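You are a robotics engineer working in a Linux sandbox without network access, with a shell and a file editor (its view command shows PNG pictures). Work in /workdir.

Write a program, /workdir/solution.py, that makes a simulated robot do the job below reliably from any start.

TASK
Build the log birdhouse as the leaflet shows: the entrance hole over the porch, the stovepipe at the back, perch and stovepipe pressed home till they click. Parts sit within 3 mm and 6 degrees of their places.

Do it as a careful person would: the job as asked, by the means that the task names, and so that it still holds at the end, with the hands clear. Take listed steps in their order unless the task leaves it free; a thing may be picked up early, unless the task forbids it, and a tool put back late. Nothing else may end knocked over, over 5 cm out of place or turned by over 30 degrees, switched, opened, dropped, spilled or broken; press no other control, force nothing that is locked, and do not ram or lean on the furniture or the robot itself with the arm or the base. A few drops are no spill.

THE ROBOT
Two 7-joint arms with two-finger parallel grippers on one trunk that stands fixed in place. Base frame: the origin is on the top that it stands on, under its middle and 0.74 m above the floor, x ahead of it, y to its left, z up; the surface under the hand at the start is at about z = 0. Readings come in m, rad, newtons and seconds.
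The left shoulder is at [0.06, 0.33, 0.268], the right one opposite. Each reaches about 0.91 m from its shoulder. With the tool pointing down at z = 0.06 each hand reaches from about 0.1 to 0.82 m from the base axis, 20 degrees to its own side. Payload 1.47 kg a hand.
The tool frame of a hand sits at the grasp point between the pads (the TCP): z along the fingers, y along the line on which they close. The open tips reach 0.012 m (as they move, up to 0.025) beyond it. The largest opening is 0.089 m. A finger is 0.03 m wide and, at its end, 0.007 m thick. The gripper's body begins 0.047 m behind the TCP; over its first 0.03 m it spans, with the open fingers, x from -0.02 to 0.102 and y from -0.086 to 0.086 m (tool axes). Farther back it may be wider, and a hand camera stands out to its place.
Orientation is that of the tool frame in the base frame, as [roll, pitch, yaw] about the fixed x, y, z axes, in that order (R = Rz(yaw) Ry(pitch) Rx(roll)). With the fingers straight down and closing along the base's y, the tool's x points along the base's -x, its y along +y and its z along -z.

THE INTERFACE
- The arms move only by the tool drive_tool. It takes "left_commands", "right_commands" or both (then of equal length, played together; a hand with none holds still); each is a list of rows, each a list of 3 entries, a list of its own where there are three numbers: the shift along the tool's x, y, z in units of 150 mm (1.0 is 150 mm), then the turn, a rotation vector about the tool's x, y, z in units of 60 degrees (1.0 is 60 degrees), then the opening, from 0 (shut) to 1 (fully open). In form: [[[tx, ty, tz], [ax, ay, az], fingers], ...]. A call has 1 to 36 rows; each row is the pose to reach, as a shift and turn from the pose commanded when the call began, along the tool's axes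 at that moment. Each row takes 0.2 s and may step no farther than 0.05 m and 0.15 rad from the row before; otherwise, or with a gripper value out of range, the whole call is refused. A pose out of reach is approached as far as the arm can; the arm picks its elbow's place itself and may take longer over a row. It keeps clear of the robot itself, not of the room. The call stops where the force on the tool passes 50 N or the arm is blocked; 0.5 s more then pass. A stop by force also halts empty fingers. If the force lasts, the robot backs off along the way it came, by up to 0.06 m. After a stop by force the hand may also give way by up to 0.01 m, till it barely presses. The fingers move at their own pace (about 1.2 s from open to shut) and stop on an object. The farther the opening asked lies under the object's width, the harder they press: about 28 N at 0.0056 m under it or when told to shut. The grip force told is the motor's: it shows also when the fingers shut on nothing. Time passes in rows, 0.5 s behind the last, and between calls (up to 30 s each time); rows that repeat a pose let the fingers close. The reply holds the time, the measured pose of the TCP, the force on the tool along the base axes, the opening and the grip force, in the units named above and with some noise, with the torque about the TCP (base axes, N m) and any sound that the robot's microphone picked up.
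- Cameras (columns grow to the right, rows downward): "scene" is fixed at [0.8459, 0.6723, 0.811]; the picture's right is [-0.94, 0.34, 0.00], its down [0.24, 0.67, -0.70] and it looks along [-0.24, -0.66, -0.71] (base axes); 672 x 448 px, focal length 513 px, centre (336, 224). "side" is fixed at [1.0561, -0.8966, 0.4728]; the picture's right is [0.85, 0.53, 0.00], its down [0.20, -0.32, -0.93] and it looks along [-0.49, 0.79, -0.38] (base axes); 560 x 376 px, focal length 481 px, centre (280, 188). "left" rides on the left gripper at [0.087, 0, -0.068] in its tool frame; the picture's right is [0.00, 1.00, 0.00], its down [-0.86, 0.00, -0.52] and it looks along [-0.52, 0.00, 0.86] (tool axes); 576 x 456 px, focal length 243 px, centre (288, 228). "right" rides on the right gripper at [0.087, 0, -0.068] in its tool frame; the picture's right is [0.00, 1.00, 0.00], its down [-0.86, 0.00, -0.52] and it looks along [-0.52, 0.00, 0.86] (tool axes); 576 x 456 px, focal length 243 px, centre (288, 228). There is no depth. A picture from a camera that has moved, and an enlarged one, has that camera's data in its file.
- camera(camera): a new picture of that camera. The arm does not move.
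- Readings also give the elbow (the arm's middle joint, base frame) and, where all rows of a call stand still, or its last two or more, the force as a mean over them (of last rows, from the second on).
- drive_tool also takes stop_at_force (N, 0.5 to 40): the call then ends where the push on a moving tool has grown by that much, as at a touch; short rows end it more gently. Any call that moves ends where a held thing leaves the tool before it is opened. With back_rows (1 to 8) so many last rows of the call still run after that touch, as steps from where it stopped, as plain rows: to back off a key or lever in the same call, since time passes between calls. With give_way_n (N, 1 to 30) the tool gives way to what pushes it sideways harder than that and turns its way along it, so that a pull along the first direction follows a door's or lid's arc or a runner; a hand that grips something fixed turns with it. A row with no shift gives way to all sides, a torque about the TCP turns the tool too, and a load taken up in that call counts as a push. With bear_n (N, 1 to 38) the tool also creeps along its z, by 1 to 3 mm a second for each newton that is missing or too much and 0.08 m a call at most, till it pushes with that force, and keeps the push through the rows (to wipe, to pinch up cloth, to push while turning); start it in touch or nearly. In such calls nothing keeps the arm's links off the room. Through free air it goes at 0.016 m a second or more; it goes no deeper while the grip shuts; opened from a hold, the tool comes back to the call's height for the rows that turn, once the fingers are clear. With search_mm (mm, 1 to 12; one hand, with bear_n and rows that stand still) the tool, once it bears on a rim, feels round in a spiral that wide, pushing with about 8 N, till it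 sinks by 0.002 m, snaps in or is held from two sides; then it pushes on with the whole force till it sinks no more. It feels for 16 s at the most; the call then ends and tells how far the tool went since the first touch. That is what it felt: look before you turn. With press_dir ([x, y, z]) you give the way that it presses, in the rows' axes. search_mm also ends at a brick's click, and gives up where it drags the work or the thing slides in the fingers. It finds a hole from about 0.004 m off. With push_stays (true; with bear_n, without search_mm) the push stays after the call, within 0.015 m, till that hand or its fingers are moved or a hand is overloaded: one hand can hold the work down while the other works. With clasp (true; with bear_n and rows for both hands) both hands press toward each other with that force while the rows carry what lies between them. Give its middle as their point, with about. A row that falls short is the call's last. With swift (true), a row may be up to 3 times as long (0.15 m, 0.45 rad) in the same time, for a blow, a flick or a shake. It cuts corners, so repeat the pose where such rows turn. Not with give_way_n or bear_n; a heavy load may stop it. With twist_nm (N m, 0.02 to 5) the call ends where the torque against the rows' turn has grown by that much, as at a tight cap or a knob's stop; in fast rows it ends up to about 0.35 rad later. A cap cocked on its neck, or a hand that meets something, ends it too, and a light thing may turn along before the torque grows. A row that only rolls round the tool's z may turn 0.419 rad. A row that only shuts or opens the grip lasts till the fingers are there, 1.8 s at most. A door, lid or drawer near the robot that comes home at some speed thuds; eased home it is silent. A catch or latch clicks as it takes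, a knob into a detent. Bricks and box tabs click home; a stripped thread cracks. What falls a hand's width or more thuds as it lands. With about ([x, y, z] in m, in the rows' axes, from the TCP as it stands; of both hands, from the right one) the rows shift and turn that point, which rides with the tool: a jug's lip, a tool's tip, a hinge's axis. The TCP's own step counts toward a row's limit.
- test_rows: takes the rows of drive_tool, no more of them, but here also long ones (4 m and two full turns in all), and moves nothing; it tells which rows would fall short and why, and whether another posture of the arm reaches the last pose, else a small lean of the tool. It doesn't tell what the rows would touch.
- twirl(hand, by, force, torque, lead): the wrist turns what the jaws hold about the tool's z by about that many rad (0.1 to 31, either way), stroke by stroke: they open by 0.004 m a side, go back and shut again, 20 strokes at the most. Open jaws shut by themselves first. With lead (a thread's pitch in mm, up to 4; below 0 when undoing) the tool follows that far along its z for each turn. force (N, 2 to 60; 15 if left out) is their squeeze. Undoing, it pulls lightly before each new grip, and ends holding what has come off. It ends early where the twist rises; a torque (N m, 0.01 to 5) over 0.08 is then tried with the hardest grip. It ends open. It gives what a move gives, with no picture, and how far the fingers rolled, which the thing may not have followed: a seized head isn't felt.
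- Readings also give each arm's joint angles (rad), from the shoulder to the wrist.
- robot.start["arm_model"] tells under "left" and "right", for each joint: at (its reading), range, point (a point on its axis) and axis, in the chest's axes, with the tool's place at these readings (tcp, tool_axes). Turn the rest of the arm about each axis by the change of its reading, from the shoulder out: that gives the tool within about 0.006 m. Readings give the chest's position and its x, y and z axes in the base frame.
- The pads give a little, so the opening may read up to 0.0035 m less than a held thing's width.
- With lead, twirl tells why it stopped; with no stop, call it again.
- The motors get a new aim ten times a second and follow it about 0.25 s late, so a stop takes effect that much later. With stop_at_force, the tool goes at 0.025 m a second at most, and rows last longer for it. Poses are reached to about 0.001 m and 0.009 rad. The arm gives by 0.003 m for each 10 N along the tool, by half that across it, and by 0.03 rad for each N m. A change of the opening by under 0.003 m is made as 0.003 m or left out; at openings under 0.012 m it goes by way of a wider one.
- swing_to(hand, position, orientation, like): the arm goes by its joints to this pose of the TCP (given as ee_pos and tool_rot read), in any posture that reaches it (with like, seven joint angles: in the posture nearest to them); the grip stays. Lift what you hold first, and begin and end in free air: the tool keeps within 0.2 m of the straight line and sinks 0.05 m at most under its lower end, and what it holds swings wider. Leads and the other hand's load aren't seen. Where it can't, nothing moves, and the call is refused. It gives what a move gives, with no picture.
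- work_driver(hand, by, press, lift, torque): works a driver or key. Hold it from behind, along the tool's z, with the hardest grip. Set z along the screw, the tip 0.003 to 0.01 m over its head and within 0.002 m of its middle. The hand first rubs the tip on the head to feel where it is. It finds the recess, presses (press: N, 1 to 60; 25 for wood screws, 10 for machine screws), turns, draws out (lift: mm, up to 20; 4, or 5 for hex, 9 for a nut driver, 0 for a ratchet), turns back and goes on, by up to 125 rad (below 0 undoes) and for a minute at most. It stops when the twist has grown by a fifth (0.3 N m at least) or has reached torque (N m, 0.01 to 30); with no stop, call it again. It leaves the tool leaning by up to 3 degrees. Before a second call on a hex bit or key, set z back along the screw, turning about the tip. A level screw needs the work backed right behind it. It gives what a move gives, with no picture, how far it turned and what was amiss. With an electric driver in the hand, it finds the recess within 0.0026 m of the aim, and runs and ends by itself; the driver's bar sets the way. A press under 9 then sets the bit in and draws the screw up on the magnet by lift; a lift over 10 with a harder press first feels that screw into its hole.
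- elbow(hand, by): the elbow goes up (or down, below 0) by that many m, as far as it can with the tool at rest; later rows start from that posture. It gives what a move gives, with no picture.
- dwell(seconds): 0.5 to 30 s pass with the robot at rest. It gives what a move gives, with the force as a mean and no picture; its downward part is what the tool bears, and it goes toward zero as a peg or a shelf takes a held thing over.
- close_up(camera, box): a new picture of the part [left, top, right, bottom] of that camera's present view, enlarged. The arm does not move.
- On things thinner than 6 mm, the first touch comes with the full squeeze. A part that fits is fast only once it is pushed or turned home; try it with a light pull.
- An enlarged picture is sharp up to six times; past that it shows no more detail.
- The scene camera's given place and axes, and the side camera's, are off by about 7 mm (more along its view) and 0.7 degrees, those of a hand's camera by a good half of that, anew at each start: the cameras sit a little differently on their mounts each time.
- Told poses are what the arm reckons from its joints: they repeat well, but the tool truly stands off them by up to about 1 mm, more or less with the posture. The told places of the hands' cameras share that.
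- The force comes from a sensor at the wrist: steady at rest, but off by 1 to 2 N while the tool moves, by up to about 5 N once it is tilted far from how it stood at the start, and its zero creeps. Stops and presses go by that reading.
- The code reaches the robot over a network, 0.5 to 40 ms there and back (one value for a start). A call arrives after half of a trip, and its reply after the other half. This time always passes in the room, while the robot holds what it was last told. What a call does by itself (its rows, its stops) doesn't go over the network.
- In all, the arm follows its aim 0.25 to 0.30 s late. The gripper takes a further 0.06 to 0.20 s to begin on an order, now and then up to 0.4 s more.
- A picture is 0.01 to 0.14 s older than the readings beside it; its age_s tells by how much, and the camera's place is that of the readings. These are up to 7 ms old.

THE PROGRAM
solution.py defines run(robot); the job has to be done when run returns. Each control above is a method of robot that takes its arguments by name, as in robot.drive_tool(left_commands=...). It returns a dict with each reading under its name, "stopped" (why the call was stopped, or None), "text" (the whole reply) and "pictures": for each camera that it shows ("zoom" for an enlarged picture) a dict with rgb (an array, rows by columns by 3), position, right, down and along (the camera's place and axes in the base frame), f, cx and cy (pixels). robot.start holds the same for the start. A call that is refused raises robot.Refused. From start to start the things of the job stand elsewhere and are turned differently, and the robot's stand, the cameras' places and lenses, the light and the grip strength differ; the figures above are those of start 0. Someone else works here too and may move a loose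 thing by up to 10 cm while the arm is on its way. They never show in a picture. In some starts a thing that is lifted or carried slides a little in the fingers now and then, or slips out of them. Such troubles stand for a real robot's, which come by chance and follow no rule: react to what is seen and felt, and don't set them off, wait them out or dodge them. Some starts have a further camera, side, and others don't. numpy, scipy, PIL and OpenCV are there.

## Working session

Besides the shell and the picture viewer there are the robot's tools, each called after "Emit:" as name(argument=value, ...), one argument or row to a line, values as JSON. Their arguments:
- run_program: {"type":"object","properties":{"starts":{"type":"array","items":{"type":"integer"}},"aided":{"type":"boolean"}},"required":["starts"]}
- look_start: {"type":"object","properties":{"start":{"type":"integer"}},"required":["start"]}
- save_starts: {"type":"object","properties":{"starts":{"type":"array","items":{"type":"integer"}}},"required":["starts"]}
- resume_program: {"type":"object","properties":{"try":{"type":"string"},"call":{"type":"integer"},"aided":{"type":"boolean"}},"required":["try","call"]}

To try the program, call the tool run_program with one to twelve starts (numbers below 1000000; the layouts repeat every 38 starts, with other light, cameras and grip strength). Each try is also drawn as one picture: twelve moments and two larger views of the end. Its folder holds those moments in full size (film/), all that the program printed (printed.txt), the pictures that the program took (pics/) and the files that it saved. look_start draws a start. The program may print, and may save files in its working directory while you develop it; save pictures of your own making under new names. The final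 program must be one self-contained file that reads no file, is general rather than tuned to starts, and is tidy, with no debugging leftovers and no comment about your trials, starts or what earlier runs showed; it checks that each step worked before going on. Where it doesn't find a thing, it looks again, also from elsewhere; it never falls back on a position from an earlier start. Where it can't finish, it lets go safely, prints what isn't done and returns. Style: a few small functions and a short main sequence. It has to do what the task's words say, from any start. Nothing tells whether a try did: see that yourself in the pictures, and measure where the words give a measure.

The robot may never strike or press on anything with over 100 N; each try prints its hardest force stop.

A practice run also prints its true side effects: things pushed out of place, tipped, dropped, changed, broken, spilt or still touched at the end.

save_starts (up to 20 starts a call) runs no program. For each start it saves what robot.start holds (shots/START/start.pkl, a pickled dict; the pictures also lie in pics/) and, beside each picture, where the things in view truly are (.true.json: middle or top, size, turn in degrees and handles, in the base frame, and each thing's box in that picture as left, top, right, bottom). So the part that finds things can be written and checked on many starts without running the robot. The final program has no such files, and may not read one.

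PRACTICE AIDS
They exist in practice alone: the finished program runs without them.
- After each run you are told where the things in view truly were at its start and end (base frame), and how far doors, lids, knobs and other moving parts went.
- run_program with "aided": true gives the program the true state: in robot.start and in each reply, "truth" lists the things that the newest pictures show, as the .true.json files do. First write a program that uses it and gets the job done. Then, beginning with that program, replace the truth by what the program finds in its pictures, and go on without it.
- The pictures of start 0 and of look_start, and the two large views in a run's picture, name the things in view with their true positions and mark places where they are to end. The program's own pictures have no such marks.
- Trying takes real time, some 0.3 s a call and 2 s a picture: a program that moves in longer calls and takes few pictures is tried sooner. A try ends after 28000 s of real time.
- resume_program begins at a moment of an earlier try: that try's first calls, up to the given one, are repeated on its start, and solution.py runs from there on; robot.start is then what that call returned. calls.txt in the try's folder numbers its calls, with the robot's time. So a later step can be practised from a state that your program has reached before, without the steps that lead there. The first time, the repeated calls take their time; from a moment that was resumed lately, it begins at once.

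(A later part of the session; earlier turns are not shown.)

```bash
cd /workdir && cat src/f_build.py
```

```text
# ---------------------------------------------------------------- choosing the next move

def havens(bench, part, count, shunning=()):
    """For each way round, the roomiest few places on the board to set the part down: pairs of cost and pose."""
    taken = (relief(bench.others(part)) > 0) | (np.abs(bench.floor - bench.base.pose[2, 3] - BOARD) > 1)
    room = cv2.distanceTransform(np.uint8(~taken), cv2.DIST_L2, 3)
    places, found = level(np.arange(390, 680, 10), np.arange(-420, 421, 10), 0).reshape(-1, 3), []
    for yaw in range(0, 360, 30):
        around = room[cells_of(places[:, None] + carry(turn('z', yaw), part_skin(part.kind, 9)))].min(1)
        cost = (3 * ramp(around, 40, 8) + ramp(places[:, 0], 560, 680) + 1e3 * (around < 8)
                + norm(places[:, :2] - part.pose[:2, 3], axis=1) / 300)
        for spot in shunning:
            cost += 6 * ramp(norm(places[:, :2] - spot[:2, 3], axis=1), 200, 100)
        for _ in range(count):
            best = cost.argmin()
            if cost[best] < 1e3:
                found.append((cost[best], bench.lying(part, *places[best, :2], yaw)))
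            cost += 1e3 * (norm(places - places[best], axis=1) < 70)
    return sorted(found, key=lambda haven: haven[0])


def set_downs(kind, places):
    """The poses in which a hand may leave a part at these places; a log may be left rolled."""
    rolls = (0, 30, -30, 55, -55) if kind == 'log' else (0,)
    return [(cost + abs(angle) / 8 + drop / 2, shift(z=drop) @ pose @ turn('x', angle))
            for cost, pose in places for angle in rolls for drop in (0, 4)]


def detour(bench, part, goals, direct):
    """The best move, if any, to a place from which the part's goal is easier to reach than by the direct move."""
    clutter, places, limit = bench.clutter(part), [], direct.cost - 2.5 if direct else 14
    if not can_grip(bench.arms, part, clutter):
        return None
    for cost, pose in havens(bench, part, 3):
        bound = min([limit] + [total + 2 - cost for total, _ in places])
        onward = cheapest(bench.arms, Part(part.kind, pose), goals, clutter, bound)
        if onward:
            places.append((cost + onward.cost, pose))
    places.sort(key=lambda place: place[0])
    for first in range(0, len(places), 4):
        move = cheapest(bench.arms, part, set_downs(part.kind, places[first:first + 4]), clutter,
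                        direct.cost + places[0][0] if direct else 45)
        if move or direct:
            return move
    return None


def neighbours(bench, spot, part):
    """The loose parts near the spot, other than this one, nearest first."""
    distances = {other: norm(carry(other.pose, part_skin(other.kind, 9))[:, :2] - spot[:2, 3], axis=1).min()
                 for other in bench.loose() if other is not part}
    return sorted((other for other in distances if distances[other] < 110), key=distances.get)


def take_away(bench, parts, shunning):
    """A move, if any, that takes one of the parts, the first if it can, far from the shunned poses."""
    for part in parts:
        places = havens(bench, part, 1, shunning)[:6]
        move = places and cheapest(bench.arms, part, set_downs(part.kind, places), bench.clutter(part))
        if move:
            return move
    return None


def clear_way(bench, part, seat):
    """A move, if any, that takes away a loose part which keeps the hand from this one or from its seat."""
    stuck = not can_grip(bench.arms, part, bench.clutter(part))
    near = neighbours(bench, part.pose if stuck else seat, part)
    if stuck and not can_grip(bench.arms, part, bench.clutter(part, *near)):
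        return None
    near.sort(key=lambda other: stuck and not can_grip(bench.arms, part, bench.clutter(part, other)))
    return take_away(bench, near, (part.pose, seat))


def next_move(bench, parts, seat):
    """A move that seats one of the parts, or else one that prepares for that; None if no grasp serves."""
    parts = sorted(parts, key=lambda part: norm(part.pose[:2, 3] - seat[:2, 3]))
    goals, move = seats(parts[0].kind, seat), None
    if parts[0].overturned:
        return turn_over(bench.arms, parts[0], bench.clutter(parts[0])) or clear_way(bench, parts[0], seat)
    for part in parts:
        move = cheapest(bench.arms, part, goals, bench.clutter(part), move.cost if move else 30) or move
        if move and move.cost < 3.5:
            break
    if move:
        move.seat = seat
    for part in parts:
        if not move or (move.seat is seat and move.part is part and move.cost > 7 + 3 * (part.kind in PLUGS)):
            move = detour(bench, part, goals, move) or move
    for part in parts:
        move = move or clear_way(bench, part, seat)
    return move


# ---------------------------------------------------------------- handling parts

def confirm(bench, move):
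    """Makes sure that the part is still where the move was planned for, and corrects for small errors."""
    part, before, view = move.part, move.part.pose, move.arm.picture()
    view.cover(bench.others(part))
    if len(marks(part.shape, part.pose, [view])) >= 30 and bench.refine(part, [view]) < 0.5:
        bench.lose(part)
    distance, angle = apart(move.origin, part.pose)
    if part not in bench.parts or distance > 4 or angle > 8:
        raise Trouble(f'the {part.kind} is not where it was')
    if part.kind == 'log' and move.grip:
        move.grasp = turn('x', roll(before) - roll(part.pose)) @ move.grasp


def fetch(bench, move):
    """Grips the part and lifts it a little. A sill is widest at the bottom, so the fingertips feel for the board."""
    arm, part = move.arm, move.part
    bench.tried.append(part.pose @ move.grasp)
    bench.travel(arm, part.pose @ move.grasp @ shift(z=-BACK), opening=move.opening)
    for _ in range(2):
        confirm(bench, move)
        tool = part.pose @ move.grasp
        if apart(arm.aim, tool @ shift(z=-BACK))[0] < 1.5:
            break
        arm.slide(tool @ shift(z=-BACK), rest=2)
    deeper, bench.handling = 3 * (part.kind == 'sill'), move
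    if arm.feel(tool @ shift(z=-4), 6) > 1 or arm.feel(tool @ shift(z=deeper), 4, 1) > 2 + deeper:
        raise Trouble(f'the fingers met something beside the {part.kind}')
    arm.grip(0)
    check_grip(move)
    arm.move(arm.rows(shift(z=12) @ tool, 4), rest=2)
    measure_grasp(bench, move)


def overhangs(bench, sill):
    """Whether the sill slopes over the board's front edge, where it is hard to grip."""
    lying = bench.lying(sill, *sill.pose[:2, 3], heading(sill.pose))
    return lying[0, 3] > bench.base.pose[0, 3] + FRONT - 10 and lying[2, 2] < 0.995


def rakings(bench, sill):
    """The path that draws the sill against the board's edge, and then up over it."""
    (x, y), edge = sill.pose[:2, 3], bench.base.pose[0, 3] + FRONT
    return [[shift(x + 21, y, 3), shift(edge + 12, y, 3), shift(edge + 4, y, 12), shift(edge - 14, y, 12)]]


def shoves(bench, part):
    """The straight paths along which the part can be pushed, on what it lies on, to where a hand could grip it."""
    points, clutter, paths = carry(part.pose, part_skin(part.kind, 2.5)), bench.clutter(part), []
    heap = np.maximum(bench.floor, relief(bench.others(part)))
    for yaw, length in itertools.product(range(0, 360, 90), (10, 16, 40, 70)):
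        line = shift(*points.mean(0)) @ turn('z', heading(part.pose) + yaw)
        met = carry(inv(line), points)
        met = met[np.abs(met[:, 1]) < 7]
        start = line @ shift(met[:, 0].max(), 0, met[met[:, 0] > met[:, 0].max() - 3, 2].mean() - 3)
        start[2, 3] = max(start[2, 3], bench.floor[cells_of((start @ shift(15))[:3, 3])] + 2.5)
        poses = np.array([line @ shift(-x) @ inv(line) @ part.pose for x in np.linspace(0, length, 8)])
        if (poses[-1, 0, 3] < 738 and np.ptp(bench.floor[cells_of(poses[:, :3, 3])]) < 1
                and not any(buried(part.kind, pose, heap) for pose in poses[1:])
                and can_grip(bench.arms, Part(part.kind, poses[-1]), clutter)):
            paths.append([start @ shift(x) for x in np.linspace(8, -length, 4)])
    return paths


def pushers():
    """Costs and poses of a shut hand, reckoned from the corner of its fingertips that leads toward -x."""
    tips, costs, tools = np.concatenate([corners[corners[:, 2] > 15] for corners, _ in pads(0)]), [], []
    for pitch, lean, flip in itertools.product(both(20, 30, 40), both(5, 10, 20, 30), (0, 180)):
        tool = turn('y', lean) @ turn('x', pitch) @ turn('z', flip) @ DOWN
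        corners = carry(tool, tips)
        costs.append(abs(pitch) / 30 + abs(lean) / 5)
        tools.append(shift(-corners[:, 0].min(), -corners[:, 1].mean(), -corners[:, 2].min()) @ tool)
    return np.array(costs), np.array(tools)


def push(bench, part, paths):
    """Pushes the part along the handiest of the paths and finds it again. Returns whether any of them served."""
    (own, tools), clutter, choices = pushers(), bench.clutter(part), []
    for path, arm in itertools.product(paths, bench.arms):
        costs = own + np.max([clutter.cost(arm, pose @ tools, 0, 1) for pose in path], 0)
        choices.append((costs.min(), arm, np.array(path) @ tools[costs.argmin()]))
    cost, arm, way = min(choices, key=lambda choice: choice[0], default=(np.inf, None, None))
    if cost < 30:
        bench.travel(arm, way[0] @ shift(z=-BACK), opening=0)
        arm.slide(way[0] @ shift(z=-BACK), rest=2)
        confirm(bench, Move(0, arm, part, None, None, 0))
        for pose, step in zip(way, (5, 2, 1, 2)):
            if arm.feel(pose, 3.5, step) > 3:
                break
        arm.slide(arm.aim @ shift(z=-BACK))
        bench.lose(part)
        bench.find_missing()
    return cost < 30


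def gripping(move):
    return move.arm.opening == 0 and -7 < move.arm.gap - move.grip.width < 2.5


def check_grip(move):
    if not gripping(move):
        raise Trouble(f'the {move.part.kind} is not in the fingers')


SLIPS = [np.zeros(6)] + [np.eye(6)[k] * size * sign for k, size in ((0, 4), (0, 9), (2, 4), (4, 5), (4, 12))
                         for sign in (1, -1)]


def measure_grasp(bench, move):
    """Sees how the part sits in the fingers. A slip must show clearly, above all on the thin perch."""
    check_grip(move)
    arm, shape = move.arm, move.part.shape
    view = arm.picture()
    view.cover([part for part in bench.loose() if part is not move.part])
    pose = view.tool @ inv(move.grasp)
    grasp = inv(move.grip.axes) @ move.grasp
    axes = move.grip.axes @ shift((grasp @ shift(z=18))[0, 3]) @ turn('x', roll(grasp))
    spread = np.array([3, 0.4, 2, 6 if move.part.kind in ('log', 'sill') else 0.3, 3, 0.3])
    kept = align(shape, pose, [view], spread * (0.3, 1, 0.3, 1, 0.3, 1), (3, 2, 1.5), axes)
    slipped = max((align(shape, pose @ axes @ twist(slip) @ inv(axes), [view], spread, reaches, axes)
                   for slip in SLIPS for reaches in ((12, 8, 5, 3, 2), (5, 3, 2))),
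                  key=lambda pose: evidence(shape, pose, [view]))
    lead = evidence(shape, slipped, [view]) - evidence(shape, kept, [view])
    move.part.pose = slipped if lead > (13 if move.part.kind == 'perch' else 7) else kept
    seen = marks(shape, move.part.pose, [view])
    if len(seen) > 40 and seen.mean() < 0.4:
        raise Trouble(f'the {move.part.kind} sits oddly in the fingers')
    move.grasp = inv(move.part.pose) @ view.tool


def hold_over(bench, move, height):
    """Brings the part to this height over its goal, checking how it sits in the fingers."""
    arm, pose, width = move.arm, shift(z=height) @ move.goal, move.grip.width
    if norm(arm.aim[:2, 3] - (pose @ move.grasp)[:2, 3]) > 15 or apart(arm.aim, pose @ move.grasp)[1] > 5:
        bench.travel(arm, pose @ move.grasp, move)
    else:
        arm.slide(pose @ move.grasp, rest=2)
    for _ in range(4):
        measure_grasp(bench, move)
        lowest = shift(z=6) @ move.goal @ move.grasp
        if np.isinf(bench.clutter(move.part).cost(arm, lowest[None], width, width + 2)[0]):
            raise Trouble(f'the {move.part.kind} has slipped too far in the fingers')
        distance, angle = apart(move.part.pose, pose)
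        arm.slide(pose @ move.grasp, rest=2)
        if distance < 2.5 and angle < 2:
            break


def lower(move):
    """Lowers the part till it rests. Returns how high over its goal that is."""
    tool = move.goal @ move.grasp
    if move.arm.feel(shift(z=7) @ tool, 8) < 2:
        move.arm.feel(shift(z=-2.5) @ tool, 4, 1)
    return clearance(move)


def clearance(move):
    return move.arm.tool[2, 3] - (move.goal @ move.grasp)[2, 3]


def let_go(bench, move):
    arm, bench.handling = move.arm, None
    arm.grip(max(arm.gap + 6, move.grip.release))
    arm.drive(arm.rows(arm.aim @ shift(z=-BACK)) + [arm.aim @ shift(z=-BACK)] * 2)


def set_down(bench, move):
    """Sets the part down on the board, or the roof on the gables."""
    hold_over(bench, move, 20)
    if lower(move) > 6:
        raise Trouble(f'the {move.part.kind} met something on its way down')
    let_go(bench, move)
    move.part.pose = move.goal


def aim_at_board(bench, move, places):
    """Makes the handiest of these places, or of a few roomy ones, the goal for a part that is already held."""
    places = places + set_downs(move.part.kind, havens(bench, move.part, 2))
    tools = np.array([pose @ move.grasp for _, pose in places])
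    costs = bench.clutter(move.part).cost(move.arm, tools, move.grip.width, move.grip.release)
    move.goal = places[np.argmin(costs + [cost for cost, _ in places])][1]


def pass_on(bench, giving):
    """Passes the part to the other hand. Returns that hand's move, which ends on the board."""
    taking, taker = giving.sequel, giving.sequel.arm
    hold_over(bench, giving, 0)
    tool, bench.working = giving.goal @ taking.grasp, taker
    bench.travel(taker, tool @ shift(z=-2 * BACK), opening=taking.opening)
    taker.slide(tool @ shift(z=-2 * BACK))
    taker.slide(tool @ shift(z=-BACK), rest=2)
    if taker.feel(tool, 5) < 1.5:
        taker.grip(0)
    leaving, staying = (giving, taking) if gripping(taking) else (taking, giving)
    let_go(bench, leaving)
    leaving.arm.slide(leaving.arm.aim @ shift(z=-BACK))
    bench.working, bench.handling = leaving.arm, staying
    bench.park()
    bench.working = staying.arm
    measure_grasp(bench, taking)
    aim_at_board(bench, taking, [])
    return taking


# Where to feel for a hole or a pin: mostly along the camera's line of sight, in which it measures worst.
PROBES = sorted(itertools.product(both(1.6, 3.2, 4.8), both(1.5)), key=lambda probe: np.abs(probe) @ (1, 2.5))


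def bed_in(bench, move):
    """Lowers a part down the pins, and jiggles it till the notches mesh. Returns whether they do."""
    lower(move)
    force = 5.5 + move.arm.force[2].clip(-3, 3)
    for radius, yaw in ((1.5, 0), (2.2, 0), (3, 0), (2.4, 0.8), (2.4, -0.8)):
        if clearance(move) > 1.3:
            move.arm.jiggle(move.goal @ shift(z=clearance(move)) @ turn('z', yaw) @ move.grasp, radius, force)
    if clearance(move) > 2.1:
        measure_grasp(bench, move)
    return clearance(move) < 2.1


def thread(bench, move):
    """Lowers a sill, log or gable over its two pins."""
    mouth = bench.base.pose[2, 3] + 81 + (0 if move.part.kind == 'sill' else 10.5) - move.goal[2, 3]
    for probe in PROBES[:9]:
        hold_over(bench, move, mouth + 7)
        move.arm.slide(move.goal @ shift(*probe, mouth + 5) @ move.grasp)
        if move.arm.feel(move.goal @ shift(*probe, mouth - 8) @ move.grasp, 3.5, 1.5) < 4:
            break
    else:
        raise Trouble(f'the {move.part.kind} did not go over the pins')
    move.goal = move.goal @ shift(*probe)
    if not any(bed_in(bench, move) for _ in range(3)):
        raise Trouble(f'the {move.part.kind} did not go all the way down')
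    let_go(bench, move)


def plug(bench, move):
    """Starts the perch in its hole, or the stovepipe on its peg."""
    move.arm.clicked, slack = False, move.goal[2, 3] - move.seat[2, 3]
    sight = turn('z', heading(move.goal @ move.grasp @ UPRIGHT))
    for probe in PROBES:
        hold_over(bench, move, 14)
        tool = shift(*sight[:2, :2] @ probe) @ move.goal @ move.grasp
        move.arm.slide(shift(z=13 - slack) @ tool, rest=1)
        move.arm.feel(tool, 6, 1)
        if clearance(move) < 4.5 - slack / 2:
            return let_go(bench, move)
    raise Trouble(f'the {move.part.kind} did not find its place')


def press_home(bench, part):
    """Feels with the fingertips whether the perch or the stovepipe stands, and presses on it till it clicks."""
    arm, top = bench.working, carry(part.pose, part_skin(part.kind, 9))[:, 2].max() + fingertip(0)
    tools = np.array([shift(*part.pose[:2, 3], top) @ turn('z', yaw) @ DOWN for yaw in range(0, 360, 30)])
    tool = tools[bench.clutter(part).cost(arm, tools, 2, 4).argmin()]
    bench.travel(arm, shift(z=20) @ tool, opening=0)
    arm.slide(shift(z=12) @ tool, rest=2)
    standing = arm.feel(shift(z=-14) @ tool, 4, 1) > 6
    for force in (10, 15, 20, 26, 32, 38):
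        if standing and not arm.clicked:
            arm.press(force)
    arm.slide(shift(z=BACK) @ tool, rest=2)
    if not standing:
        bench.lose(part)
        raise Trouble(f'the {part.kind} is not in its place')
    if not arm.clicked:
        raise Trouble(f'the {part.kind} did not click')


def back_out(bench):
    """Ends a move that went wrong. A part that is still in the fingers is set down on the board.

    One that slipped out right over its seat may well have fallen into it, and is returned to be checked.
    """
    move = bench.handling
    if not move:
        return None
    part, held = move.part, gripping(move)
    if held:
        aim_at_board(bench, move, [(4, move.origin)])
        bench.travel(move.arm, shift(z=20) @ move.goal @ move.grasp, move)
        lower(move)
    part.pose = move.arm.aim @ inv(move.grasp)
    if not held and move.seat is not None and norm(part.pose[:2, 3] - move.seat[:2, 3]) < 8:
        part.pose, part.placed = move.seat, True
    elif not (held and clearance(move) < 2):
        bench.lose(part)
    let_go(bench, move)
    return part if part.placed else None


# ---------------------------------------------------------------- the job

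def candidates(bench, name):
    """The loose parts that may go in next. Gables are told apart by the hole, the roof's ends by the peg."""
    kind = name.split()[-1]
    parts = [part for part in bench.loose() if part.kind == kind]
    overturned = [part for part in parts if part.overturned]
    if name == 'entrance gable' and not overturned:
        changes = [entrance(gable, bench.side_views(gable)) for gable in parts]
        parts = [gable for gable, change in zip(parts, changes) if change == max(changes) > 0.15]
    if kind == 'roof' and parts:
        parts[0].pose = fit('roof', parts[0].pose, bench.side_views(parts[0]))
    return overturned or [part for part in parts if bench.raised(part)] or parts


def uncover(bench, kind, parts, seat):
    """Pushes a part that can't be gripped into the open, or else takes away what may hide or prop it."""
    if any(push(bench, part, shoves(bench, part)) for part in parts):
        return
    for part in (parts or [part for part in bench.lost if part.kind == kind])[:1]:
        move = take_away(bench, neighbours(bench, part.pose, part), (part.pose, seat))
        if move:
            fetch(bench, move)
            set_down(bench, move)
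    if parts:
        bench.lose(parts[0])


def advance(bench, name, seat):
    """Makes one move toward putting the named part in. Returns the part once it is in."""
    kind = name.split()[-1]
    spare = kind == 'log' and any(part.kind == kind for part in bench.loose())
    if not bench.searched or (kind in bench.missing() and not spare):
        bench.find_missing()
    for _ in range(2 * (kind == 'sill')):
        for sill in [part for part in bench.loose() if part.kind == kind and overhangs(bench, part)]:
            push(bench, sill, rakings(bench, sill))
    parts = candidates(bench, name)
    move = parts and next_move(bench, parts, seat)
    if not move:
        uncover(bench, kind, parts, seat)
        raise Trouble(f'the fingers cannot get at the {name}' if parts else f'the {name} was not found')
    fetch(bench, move)
    if move.seat is None:
        return set_down(bench, pass_on(bench, move) if move.sequel else move)
    {'roof': set_down, 'perch': plug, 'stovepipe': plug}.get(kind, thread)(bench, move)
    move.part.pose, move.part.placed = seat, True
    return move.part


def check_seat(bench, part):
    """Looks whether the part is in its place, first from where the hand is."""
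    views = [bench.working.picture()]
    for bearing in (None, 0, 90):
        if bearing is not None:
            views.append(bench.look(part.pose[:3, 3] + (0, 0, 25), 230, [bearing + k for k in (20, -20, 160, 200)], 58))
        views = [view for view in views if view]
        for view in views:
            view.cover(bench.others(part))
        pose = align(part.shape, part.pose, views, (1.5, 1.5, 1.5, 1.5, 1.5, 1.5))
        distance, angle = apart(pose, part.pose)
        if support(part.shape, pose, views) > 0.6 and distance < 3 and angle < 5:
            part.pose = pose if part.kind == 'roof' else part.pose
            return
    part.pose, part.placed = pose, False
    if support(part.shape, pose, views) < 0.6:
        bench.lose(part)
    raise Trouble(f'the {part.kind} is not in its place')


def install(bench, name, seat):
    """Puts the named part in, in as many moves and attempts as it takes."""
    part, troubles = None, Counter()
    for _ in range(24):
        try:
            part = back_out(bench) or part
            part = part if part and part.placed else advance(bench, name, bench.bed(name).pose @ seat)
            if part:
                return (press_home if part.kind in PLUGS else check_seat)(bench, part)
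        except (Trouble, bench.refusal) as trouble:
            print(f'{name}: {trouble}')
            troubles[str(trouble)] += 1
            if troubles[str(trouble)] > 7:
                break
    raise Trouble(f'the {name} could not be put in')


def withdraw(bench):
    """Sets down what a hand still holds, and takes the hands clear."""
    for step in (back_out, Bench.park):
        try:
            step(bench)
        except (Trouble, bench.refusal) as trouble:
            print(trouble)


def run(robot):
    bench, steps = Bench(robot), list(STEPS)
    try:
        get_to_know(bench)
        while steps:
            install(bench, *steps[0])
            steps.pop(0)
    except Exception as trouble:
        print(f'Stopped: {trouble}. Not put in: {", ".join(name for name, _ in steps)}.')
    withdraw(bench)
```

```bash
cd /workdir && cat src/d_plan.py src/e_bench.py
```

```text
# ---------------------------------------------------------------- planning grasps

class Clutter:
    """What stands in a hand's way, and the poses in which grasps have been tried."""

    def __init__(self, floor, parts, tried):
        things, self.tried = relief(parts), tried
        self.margins = [(widen(np.maximum(floor + over, things + beside * (things > 0)), beside), cost)
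                        for beside, over, cost in ((1, -1.3, np.inf), (1, 0.3, 3), (3, 0.3, 2), (6, 1.8, 0.6))]

    def cost(self, arm, tools, width, opening):
        """How awkward each of these poses is for the arm and its hand."""
        cost = arm.postures(tools)[1] if len(tools) else np.zeros(0)
        reached = np.flatnonzero(np.isfinite(cost))
        for some in np.array_split(reached, len(reached) // 50 + 1):
            points = carry(tools[some].astype(np.float32), hand_skin(width, opening))
            cells = cells_of(points)
            for grid, penalty in self.margins:
                cost[some] += np.where((grid[cells] > points[..., 2]).any(1), penalty, 0)
        for pose in self.tried:
            cost += 3 * ((norm(tools[:, :3, 3] - pose[:3, 3], axis=1) < 15) & (tools[:, :3, 2] @ pose[:3, 2] > 0.99))
        free = np.isfinite(cost)
        if free.any():
            drawn_back = np.r_[shift(z=110) @ tools[free], tools[free] @ shift(z=-BACK)]
            cost[free] += 0.2 * arm.postures(drawn_back)[1].reshape(2, -1).sum(0)
        return cost


@functools.cache
def hand_planes(gap):
    return [np.float32(ConvexHull(corners).equations - (0, 0, 0, 4 * (k > 7)))
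            for k, (corners, _) in enumerate(hand(gap))]


def within_hand(points, gap, margin=0):
    """Whether any of these points, in the tool's frame, lies within the margin of a hand."""
    return any(((planes[:, :3] @ points.T + planes[:, 3:]).max(0) < margin).any() for planes in hand_planes(gap))


class Grip:
    """A way to hold a part across this width. Its axes have x along the line gripped and z toward the hand.

    The choices are the places along that line, the fingers' reaches below it, the hand's pitches along it and
    its leans across it, each with the best first. The pads have to touch the part over the shortest length.
    To release the perch or the stovepipe, the fingers open wider than its knob or cap.
    """

    def __init__(self, kind, width, axes, choices, shortest=5):
        self.kind, self.width, self.axes, self.choices, self.shortest = kind, width, axes, choices, shortest
        self.release = max(width + 6, 28 * (kind in PLUGS))

    def length(self, grasp):
        """The length over which the pads would touch the part; below zero if they can't."""
        tip = fingertip(self.width)
        points = carry(inv(grasp).astype(np.float32), part_skin(self.kind, 1 if self.kind == 'stovepipe' else 2.5))
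        points = points[points[:, 2] < tip + 0.5]
        if within_hand(points, self.width + 2):
            return -1
        between = points[(np.abs(points[:, 0]) < 15) & (points[:, 2] > tip - 39)]
        touching = [between[side * between[:, 1] > self.width / 2 - 0.8, 0] for side in (-1, 1)]
        return min(np.ptp(line) if len(line) else -1 for line in touching)

    def grasps(self):
        """The costs of the tool's poses in the part's frame that hold it, and these poses, cheapest first."""
        (places, reaches, pitches, _), found = self.choices, []
        for place, reach, pitch, lean, flip in itertools.product(*self.choices, (0, 180)):
            grasp = (self.axes @ shift(place) @ turn('x', lean) @ shift(z=4 - reach) @ turn('y', pitch)
                     @ shift(-11 * np.sign(pitch)) @ turn('z', flip) @ DOWN @ shift(z=4 - fingertip(self.width)))
            length = self.length(grasp)
            cost = (abs(place - places[0]) / 25 + abs(pitch - pitches[0]) / 25 + 0.5 * reaches.index(reach)
                    + abs(lean) / (1.5 if self.kind == 'sill' else 12) + 3 * ramp(length, 16, 5)
                    + 1.5 * (self.kind == 'stovepipe' and flip > 0))
            if length >= self.shortest:
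                found.append((cost, grasp))
        found.sort(key=lambda choice: choice[0])
        return np.array([cost for cost, _ in found]), np.array([grasp for _, grasp in found])


PLUGS = ('perch', 'stovepipe')
ACROSS = turn('z', 90)
SLANTS = (45, 35, 55, 25, 0, 15, -15, -30)
GRIPS = [
    Grip('log', 22, shift(), (both(10, 20, 32, 55), (8, 5.5, 3), both(15, 30), both(8, 15, 21))),
    Grip('sill', 22, shift(), (both(10, 20, 35, 55), (-0.7, -2), both(12, 25, 40), both(5, 10, 15))),
    Grip('sill', 22, DOWN, ((-35, 35, -20, 20, -55, 55, 0), (6, 4), both(20, 40), both(5, 10, 15))),
    Grip('gable', 10, shift(z=48), (both(12, 25, 35), (12, 4, 22), both(15, 30, 45), both())),
    Grip('gable', 77.8, shift(z=28.4) @ turn('x', -90), (both(), (3, 1.5), both(15, 30), both()), 0),
    Grip('roof', 16, shift(z=80), (both(15, 30), (5,), both(15, 30), both())),
    Grip('perch', 14, shift(), ((30, 38, 22, 46, 14, 54, 6), (6.5, 4), SLANTS, both(10))),
    Grip('perch', 80.5, shift(30.55) @ ACROSS, (both(6), (5, 3), both(20), both()), 0),
    Grip('stovepipe', 16, shift(), ((9, 12, 6, 15, 3, 0, -4, -8), (6, 4.5), SLANTS, both(10))),
    Grip('stovepipe', 36.2, shift(18.1) @ ACROSS, (both(6), (5, 3), both(20), both()), 0),
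]


def roll(pose):
    return (np.degrees(np.arctan2(pose[2, 1], pose[2, 2])) + 90) % 180 - 90


def unrolled(pose):
    return pose @ turn('x', -np.degrees(np.arctan2(pose[2, 1], pose[2, 2])))


class Move:
    """Which arm takes a part with which grip, grasp and opening, and to which pose.

    A move that puts the part in has its seat; one that passes it on has the other hand's move to follow.
    """

    def __init__(self, cost, arm, part, grip, grasp, opening, goal=None):
        self.cost, self.arm, self.part, self.grip, self.grasp = cost, arm, part, grip, grasp
        self.opening, self.origin, self.goal, self.seat, self.sequel = opening, part.pose, goal, None, None


def pickups(arm, part, clutter, batch=60):
    """Batches of the grasps that are free where the part lies: least own cost, costs, grip, grasps and opening."""
    upright = turn('x', -roll(part.pose) * (part.kind == 'log'))
    for grip in GRIPS:
        if grip.kind == part.kind and (part.pose @ upright @ grip.axes)[2, 2] > 0.5:
            costs, choices = grip.grasps
            for first, play in itertools.product(range(0, len(costs), batch), (10, 5)):
                own, some = costs[first:first + batch], upright @ choices[first:first + batch]
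                cost = own + (play < 10) + clutter.cost(arm, part.pose @ some, grip.width, grip.width + play)
                free = np.isfinite(cost)
                yield own[0], cost[free], grip, some[free], grip.width + play


def can_grip(arms, part, clutter):
    return any(len(batch[1]) for arm in arms for batch in pickups(arm, part, clutter))


def cheapest(arms, part, goals, clutter, limit=30):
    """The best way, if any, to bring the part to one of the goals, which come as pairs of cost and pose."""
    best, poses = None, np.array([pose for _, pose in goals])
    for arm in arms:
        for least, costs, grip, some, opening in pickups(arm, part, clutter):
            if least + 1 > limit:
                break
            some, costs = some[costs < limit], costs[costs < limit]
            there = clutter.cost(arm, (poses[None] @ some[:, None]).reshape(-1, 4, 4), grip.width, grip.release)
            total = there.reshape(len(some), len(goals)) + costs[:, None] + [cost for cost, _ in goals]
            if total.size and total.min() < limit:
                which, goal = np.unravel_index(total.argmin(), total.shape)
                limit, best = total.min(), Move(total.min(), arm, part, grip, some[which], opening, poses[goal])
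    return best


def clash(first, second):
    """Whether two hands that hold the same part would come too near each other."""
    return any(within_hand(carry(inv(one.grasp) @ other.grasp, hand_skin(other.grip.width, other.opening)), gap, 6)
               for one, other in ((first, second), (second, first)) for gap in (one.grip.width, one.opening))


def meet(giving, taking, clutter):
    """Completes a move that passes a part on with the handiest pose in which the two hands face each other."""
    across = giving.grasp[:3, 2] - taking.grasp[:3, 2]
    pose = frame(rotation=Rotation.align_vectors([(0, taking.arm.side, 0)], [across])[0].as_matrix())
    poses = np.array([shift(630, 0, 220) @ turn('z', yaw) @ turn('y', spin) @ pose
                      for yaw in both(25) for spin in range(0, 360, 20)])
    costs = sum(move.cost + clutter.cost(move.arm, poses @ move.grasp, move.grip.width, move.opening)
                for move in (giving, taking))
    move = Move(costs.min(), giving.arm, giving.part, giving.grip, giving.grasp, giving.opening, poses[costs.argmin()])
    move.sequel = taking
    return move


def turn_over(arms, part, clutter):
    """A move, if any, that passes an overturned part to the other hand, which takes it the usual way."""
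    usual, moves = next(grip for grip in GRIPS if grip.kind == part.kind), []
    for giver, taker in (arms, arms[::-1]):
        givings = [Move(cost, giver, part, grip, grasp, opening) for _, costs, grip, some, opening
                   in pickups(giver, part, clutter) for cost, grasp in zip(costs, some)]
        takings = [Move(cost, taker, part, usual, grasp @ shift(z=3), usual.width + 14)
                   for cost, grasp in zip(*usual.grasps)]
        for giving in sorted(givings, key=lambda move: move.cost)[:8]:
            fitting = (taking for taking in takings if not clash(giving, taking))
            moves += [meet(giving, taking, clutter) for taking in itertools.islice(fitting, 8)]
    return min((move for move in moves if move.cost < 30), key=lambda move: move.cost, default=None)


def seats(kind, pose):
    """The poses in which a hand may leave a part that belongs at this one, with their costs."""
    if kind in PLUGS:
        ways = [pose @ turn('x', angle) for angle in range(0, 360, 20)]
    else:
        ways = [pose] if kind == 'roof' else [pose, pose @ turn('z', 180)]
    return [(cost, shift(z=drop) @ way) for way in ways for cost, drop in ((0, 0), (2, 4))]


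UPRIGHT = turn('y', -90)
COURSES, EAVES = 0.5 + 10.9 * np.arange(7), 77.3
STEPS = ([('perch', shift(PORCH) @ UPRIGHT), ('sill', shift(y=PIN)), ('sill', shift(y=-PIN))]
         + [('log', shift(side, 0, COURSES[course]) @ ACROSS if course % 2 else shift(0, side, COURSES[course]))
            for course in range(1, 7) for side in (PIN, -PIN)]
         + [('entrance gable', shift(PIN, 0, EAVES) @ ACROSS), ('plain gable', shift(-PIN, 0, EAVES) @ ACROSS),
            ('roof', shift(z=EAVES)), ('stovepipe', shift(PEG, 0, RIDGE) @ UPRIGHT)])


# ---------------------------------------------------------------- the workbench

KIT = ['roof', 'gable', 'gable'] + ['log'] * 12 + ['sill', 'sill', 'perch', 'stovepipe']
LOOKOUTS = [(440, 400), (640, 400), (640, 190), (440, 190), (440, -190), (640, -190), (640, -400), (440, -400)]
# The height of each part's origin over what it lies on, and its pitch there.
LYING = {'roof': (0.7, 0), 'gable': (10.8, 0), 'log': (10.8, 0), 'sill': (0, 0), 'perch': (6.8, -2.7),
         'stovepipe': (6.4, -7.4)}
NEARBY = [(x, 0) for x in both(3)] + [(0, y) for y in both(3, 6)[1:]]


def hole_to_eye(shape, pose, views):
    """The shift along a log and the roll that put its holes on the darkest spots."""
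    overs = [shift(x) @ turn('x', angle) for x in both(2, 4) for angle in both(*range(10, 90, 10))]
    return max(overs, key=lambda over: dark_holes(shape, pose @ over, views))


def end_to_end(shape, pose, views):
    """The pose, or one far along its length that fits clearly better: a long part's sides fit there just as well."""
    slid = max((pose @ shift(x) for x in range(-99, 100, 3)), key=lambda other: evidence(shape, other, views))
    return slid if evidence(shape, slid, views) > max(evidence(shape, pose, views), 0) + 15 else pose


class Bench:
    """What the robot knows of the table, and its ways of moving and looking there."""

    def __init__(self, robot):
        self.arms, self.refusal = [Arm(robot, name) for name in ('left', 'right')], robot.Refused
        self.base, self.fixed, self.parts, self.lost, self.tried = None, [], [], [], []
        self.floor, self.working, self.handling, self.searched = np.zeros(CELLS, np.float32), None, None, False

    def others(self, part=None):
        return self.fixed + [other for other in self.parts if other is not part]

    def loose(self):
        return [part for part in self.parts if not part.placed]

    def clutter(self, *leaving):
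        return Clutter(self.floor, [part for part in self.others() if part not in leaving], self.tried)

    def bed(self, kind):
        """The part from which this kind's seat is reckoned."""
        return next(part for part in self.parts if part.kind == 'roof') if kind == 'stovepipe' else self.base

    def missing(self):
        return list((Counter(KIT) - Counter(part.kind for part in self.parts)).elements())

    def lose(self, part):
        part.placed = self.searched = False
        self.parts.remove(part)
        self.lost.append(part)

    # Moving.

    def skyline(self, load):
        """The height to keep over. It allows for loose parts that have been shifted, and for any not yet found."""
        standing = widen(np.maximum(self.floor, relief(self.others(load))), 28)
        loose = widen(relief([part for part in self.loose() if part is not load]), 110)
        return np.maximum(np.maximum(standing, loose), 110 if self.missing() else 32) + 10

    def travel(self, arm, goal, move=None, opening=None):
        """Takes the hand, and the part that it moves, over everything to the goal or to right above it."""
        if self.working not in (None, arm):
            self.park()
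        self.working, points = arm, hand_skin(10, 88 if arm.gap > 40 else 40)
        if move:
            points = np.r_[points, carry(inv(move.grasp), part_skin(move.part.kind, 5))]
        arm.cross(goal, points, self.skyline(move and move.part))
        arm.move([arm.aim], opening, rest=1)

    def park(self):
        if self.working:
            self.travel(self.working, self.working.parking)
        self.working = None

    # Looking.

    def look(self, target, distance, bearings, elevation=68, arms=None):
        """A picture of the target from the handiest of these bearings; None if the hands can get to none."""
        poses = np.array([viewpoint(target, distance, bearing, elevation) for bearing in bearings])
        choices = []
        for arm in arms or self.arms:
            joints, strain = arm.postures(poses)
            effort = strain + 0.2 * np.abs(joints - arm.joints).max(1) + (arm is not self.working) / 2
            choices += [(cost - arm.side * target[1] / 150, arm, pose) for cost, pose in zip(effort, poses) if cost < 6]
        if not choices:
            return None
        _, arm, pose = min(choices, key=lambda choice: choice[0])
        self.travel(arm, pose)
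        return arm.picture()

    def scan(self, targets, bearing):
        views = [self.look((x, y, 0), 310, [np.sign(y) * bearing], 85)
                 or self.look((x, y, 0), 310, range(0, 360, 45), 75) for x, y in targets]
        return [view for view in views if view]

    def find_missing(self, views=()):
        """Looks where parts were last seen, then over the whole table from several sides, till all are found."""
        first, views = bool(views), list(views)
        for part in self.lost:
            self.inspect(part, views)
        for bearing in (None, -90, 0, 150):
            if bearing is not None and self.missing():
                views += self.scan(LOOKOUTS, bearing)
                self.doubt(views)
            for kinds in views and (('roof', 'gable', 'log'), ('sill', 'perch', 'stovepipe')):
                for part in search([kind for kind in self.missing() if kind in kinds], views, self.others()):
                    if part.kind not in self.missing() or overlaps(part, self.parts):
                        continue
                    if self.refine(part, best_views(views, part.pose[:3, 3])) > 0.65 and first:
                        self.parts.append(part)
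                    else:
                        self.inspect(part, views)
        self.lost, self.searched = [part for part in self.lost if part.kind in self.missing()], True

    def inspect(self, hint, views):
        """Adds slanting pictures from all round the hint to the views, and finds a missing part of its kind there."""
        if hint.kind in self.missing():
            middle = hint.pose[:3, 3] * (1, 1, 0) + (0, 0, 30)
            around = [self.look(middle, 270, [bearing + k for k in both(25)], 62) for bearing in range(0, 360, 90)]
            views += [view for view in around if view]
            views += self.scan([middle[:2]] * (around.count(None) > 1), 90)
            self.doubt(views)
            part = views and rummage(hint.kind, views, self.others(), self.floor, middle)
            if part:
                self.parts.append(part)
                self.refine(part, best_views(views, part.pose[:3, 3]))

    def doubt(self, views):
        """Gives up as lost the loose parts that are plainly not where they were."""
        for view in views:
            view.cover(self.others())
        for part in self.loose():
            near = [view for view in best_views(views, part.pose[:3, 3], 3) if overlooks(view, part.pose[:3, 3])]
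            if near and len(marks(part.shape, part.pose, near)) >= 40:
                pose = align(part.shape, part.pose, near, np.multiply(SPREAD[part.kind], 0.25))
                if support(part.shape, pose, near) < 0.4:
                    self.lose(part)

    def lying(self, part, x, y, yaw):
        """The pose in which the part would lie at this place; a sill may slope over the edge of the board."""
        (height, pitch), place = LYING[part.kind], shift(x, y) @ turn('z', yaw)
        if part.kind != 'sill':
            return shift(z=self.floor[cells_of(place[:3, 3])] + height) @ place @ turn('y', pitch)
        sole = level(np.linspace(-70, 70, 71), np.linspace(-11, 11, 12), 1).reshape(-1, 3)
        along, across, z = linprog((0, 0, 1), -sole, -self.floor[cells_of(carry(place, sole))], bounds=(None, None)).x
        return place @ twist(np.r_[0, 0, z, np.degrees(np.arctan([across, -along, 0]))])

    def raised(self, part):
        """Whether the part rests on others."""
        return part.pose[2, 3] > self.base.pose[2, 3] + BOARD + LYING[part.kind][0] + 8

    def refine(self, part, views):
        """Measures a loose part afresh, as lying flat if the views allow that. Returns how well they agree."""
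        for view in views:
            view.cover(self.others(part))
        shape, rolls = part.shape, part.kind == 'log'
        free = align(shape, part.pose, views, np.multiply(SPREAD[part.kind], 0.3), (10, 6, 4, 3, 2))
        if part.kind in ('log', 'sill') and support(shape, free, views) < 0.8:
            free = align(shape, end_to_end(shape, free, views), views, np.multiply(SPREAD[part.kind], 0.3), (3, 2))
        flat = self.lying(part, *free[:2, 3], heading(free))
        tries = [(0, 0, (6, 4, 3, 2, 1.5))] + [(x, y, (3, 2, 1.5)) for x, y in NEARBY]
        lies = [max((align(shape, flat @ shift(x, y), views, (3, 3, 0.3, 0.1, 0.1, 3), reaches)
                     for x, y, reaches in tries), key=lambda pose: evidence(shape, pose, views))]
        overs = ROLLED.get(part.kind, [])
        if rolls:
            overs = [turn('x', roll(part.pose)), hole_to_eye(shape, flat, views)] + overs
        lies += [align(shape, flat @ over, views, (3, 3, 0.3, 8, 0.1, 3), (4, 3, 2, 1.5), inv(over)) for over in overs]
        scores = [evidence(shape, pose, views) + 15 * dark_holes(shape, pose, views) for pose in lies]
        scores[:2] = [score + share * (30 + abs(score)) for score, share in zip(scores, (0.15, 0.08 * rolls))]
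        flat = lies[np.argmax(scores)]
        even = np.ptp(self.floor[cells_of(carry(flat, part_skin(part.kind, 9) * (1, 0.1 if rolls else 1, 1)))]) < 1
        alike = rolls or flat[2, :3] @ free[2, :3] > 0.7
        lead = -1 if buried(part.kind, flat, relief(self.others(part))) else 0.25 if even and alike else 0.03
        part.pose = flat if support(shape, flat, views) + lead >= support(shape, free, views) else free
        if rolls:
            part.pose = unrolled(part.pose) @ turn('x', roll(part.pose))
        return support(shape, part.pose, views)

    def side_views(self, part):
        """Slanting pictures of both faces of a gable or of the roof."""
        yaw = heading(part.pose)
        views = [self.look(part.pose[:3, 3] + (0, 0, 50), 230, [yaw + side + k for k in (0, 20, -20)], 52)
                 for side in (90, -90)]
        views = [view for view in views if view]
        if not views or self.refine(part, views) < 0.5:
            self.lose(part)
            raise Trouble(f'the {part.kind} is not where it was')
        return views


def entrance(gable, views):
    """How much the gable's face changes along its grain where the entrance hole would be, in all of the views."""
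    changes = []
    for view in views:
        side = np.sign(carry(inv(gable.pose), view.camera[None, :3, 3])[0, 1])
        face = carry(gable.pose, level(np.linspace(-18, 18, 9), np.arange(18, 42), 4.9 * side)[..., [0, 2, 1]])
        if view.shows(face, 0).mean() > 0.9:
            changes.append(norm(np.diff(np.log(pixels(view.rgb, view.project(face)) + 20), 2, axis=0), axis=2).mean())
    return min(changes, default=0.18)


def find_base(bench):
    """The base's pose, roughly."""
    for y, bearing in ((0, 90), (0, -90), (80, 0), (-80, 180)):
        view = bench.look((490, y, 40), 240, [bearing], 72, bench.arms[:1])
        if view:
            view.arm.board_colour = board_colour([view])
            for base in search(['base'], [view], [], ((380, 580), (-160, 160))):
                if support(base.shape, base.pose, [view]) > 0.7:
                    return shift(*base.pose[:2, 3], RESTING['base']) @ turn('z', heading(base.pose))
    raise Trouble('the base was not found')


def mount(views, lens, base, reaches):
    """The camera's pose on the hand and the base's pose, near the given ones, that agree with the views."""
    def scene(values):
        return [(v, v.tool @ lens @ twist(values[:6]), SHAPES['base'], base @ twist(values[6:])) for v in views]

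    values = settle(scene, (4, 4, 5, 0.6, 0.6, 0.6, 5, 5, 0.1, 0.1, 0.1, 2), reaches)
    return lens @ twist(values[:6]), base @ twist(values[6:])


def calibrate(bench, arm, base):
    """Finds how the hand's camera sits from pictures of the base's pins. Returns the base's pose and the pictures."""
    shape, views, zooms, trials = SHAPES['base'], [], [], []
    for bearing in (90, 0, -90, 180):
        view = bench.look(carry(base, np.array([[20, 0, 35]]))[0], 215, [arm.side * bearing], arms=[arm])
        if view:
            views.append(view)
            zooms.append(arm.close_up(view, carry(base, box((-62, 112), (-62, 62), (0, 90)))))
    base = align(shape, base, views, (6, 6, 0.1, 0.1, 0.1, 3), (14, 10, 8, 6))
    for (x, y), z in itertools.product([(0, 0), (6, 0), (-6, 0), (0, 6), (0, -6)], both(8, 16, 24)):
        arm.lens, pose = mount(views, LENS @ shift(x, y, z), base, (12, 8, 6, 4, 3, 2))
        trials.append((support(shape, pose, views) - abs(x + y) / 100, arm.lens, pose))
    _, arm.lens, base = max(trials, key=lambda trial: trial[0])
    arm.lens, base = mount(zooms, arm.lens, base, (10, 6, 4, 3, 2, 2))
    if len(zooms) < 3 or support(shape, base, zooms) < 0.6:
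        raise Trouble(f'the {arm.name} camera could not be calibrated')
    return base, views


def get_to_know(bench):
    """Finds the base, calibrates both cameras on it, and finds the leaflet and the parts."""
    for arm in bench.arms[::-1]:
        bench.working = arm
        bench.park()
    base, views = find_base(bench), []
    for arm, lookouts in zip(bench.arms, (LOOKOUTS[3::-1], LOOKOUTS[4:])):
        base, own = calibrate(bench, arm, base)
        bench.base = bench.base or Part('base', base)
        arm.shift_by(bench.base.pose[:3, 3] - base[:3, 3])
        own += bench.scan(lookouts, 90)
        arm.board_colour = board_colour(own)
        views += own
    for view in views:
        view.cover([])
    leaflet = Part('leaflet', fit('leaflet', spots('leaflet', views, ((220, 380), (-150, 150)))[0][1], views))
    bench.floor, bench.fixed = ground(bench.base), [bench.base, leaflet]
    for arm in bench.arms:
        arm.leaflet_top = carry(leaflet.pose, leaflet.shape[0][0][2:4])
    bench.find_missing(views)
```

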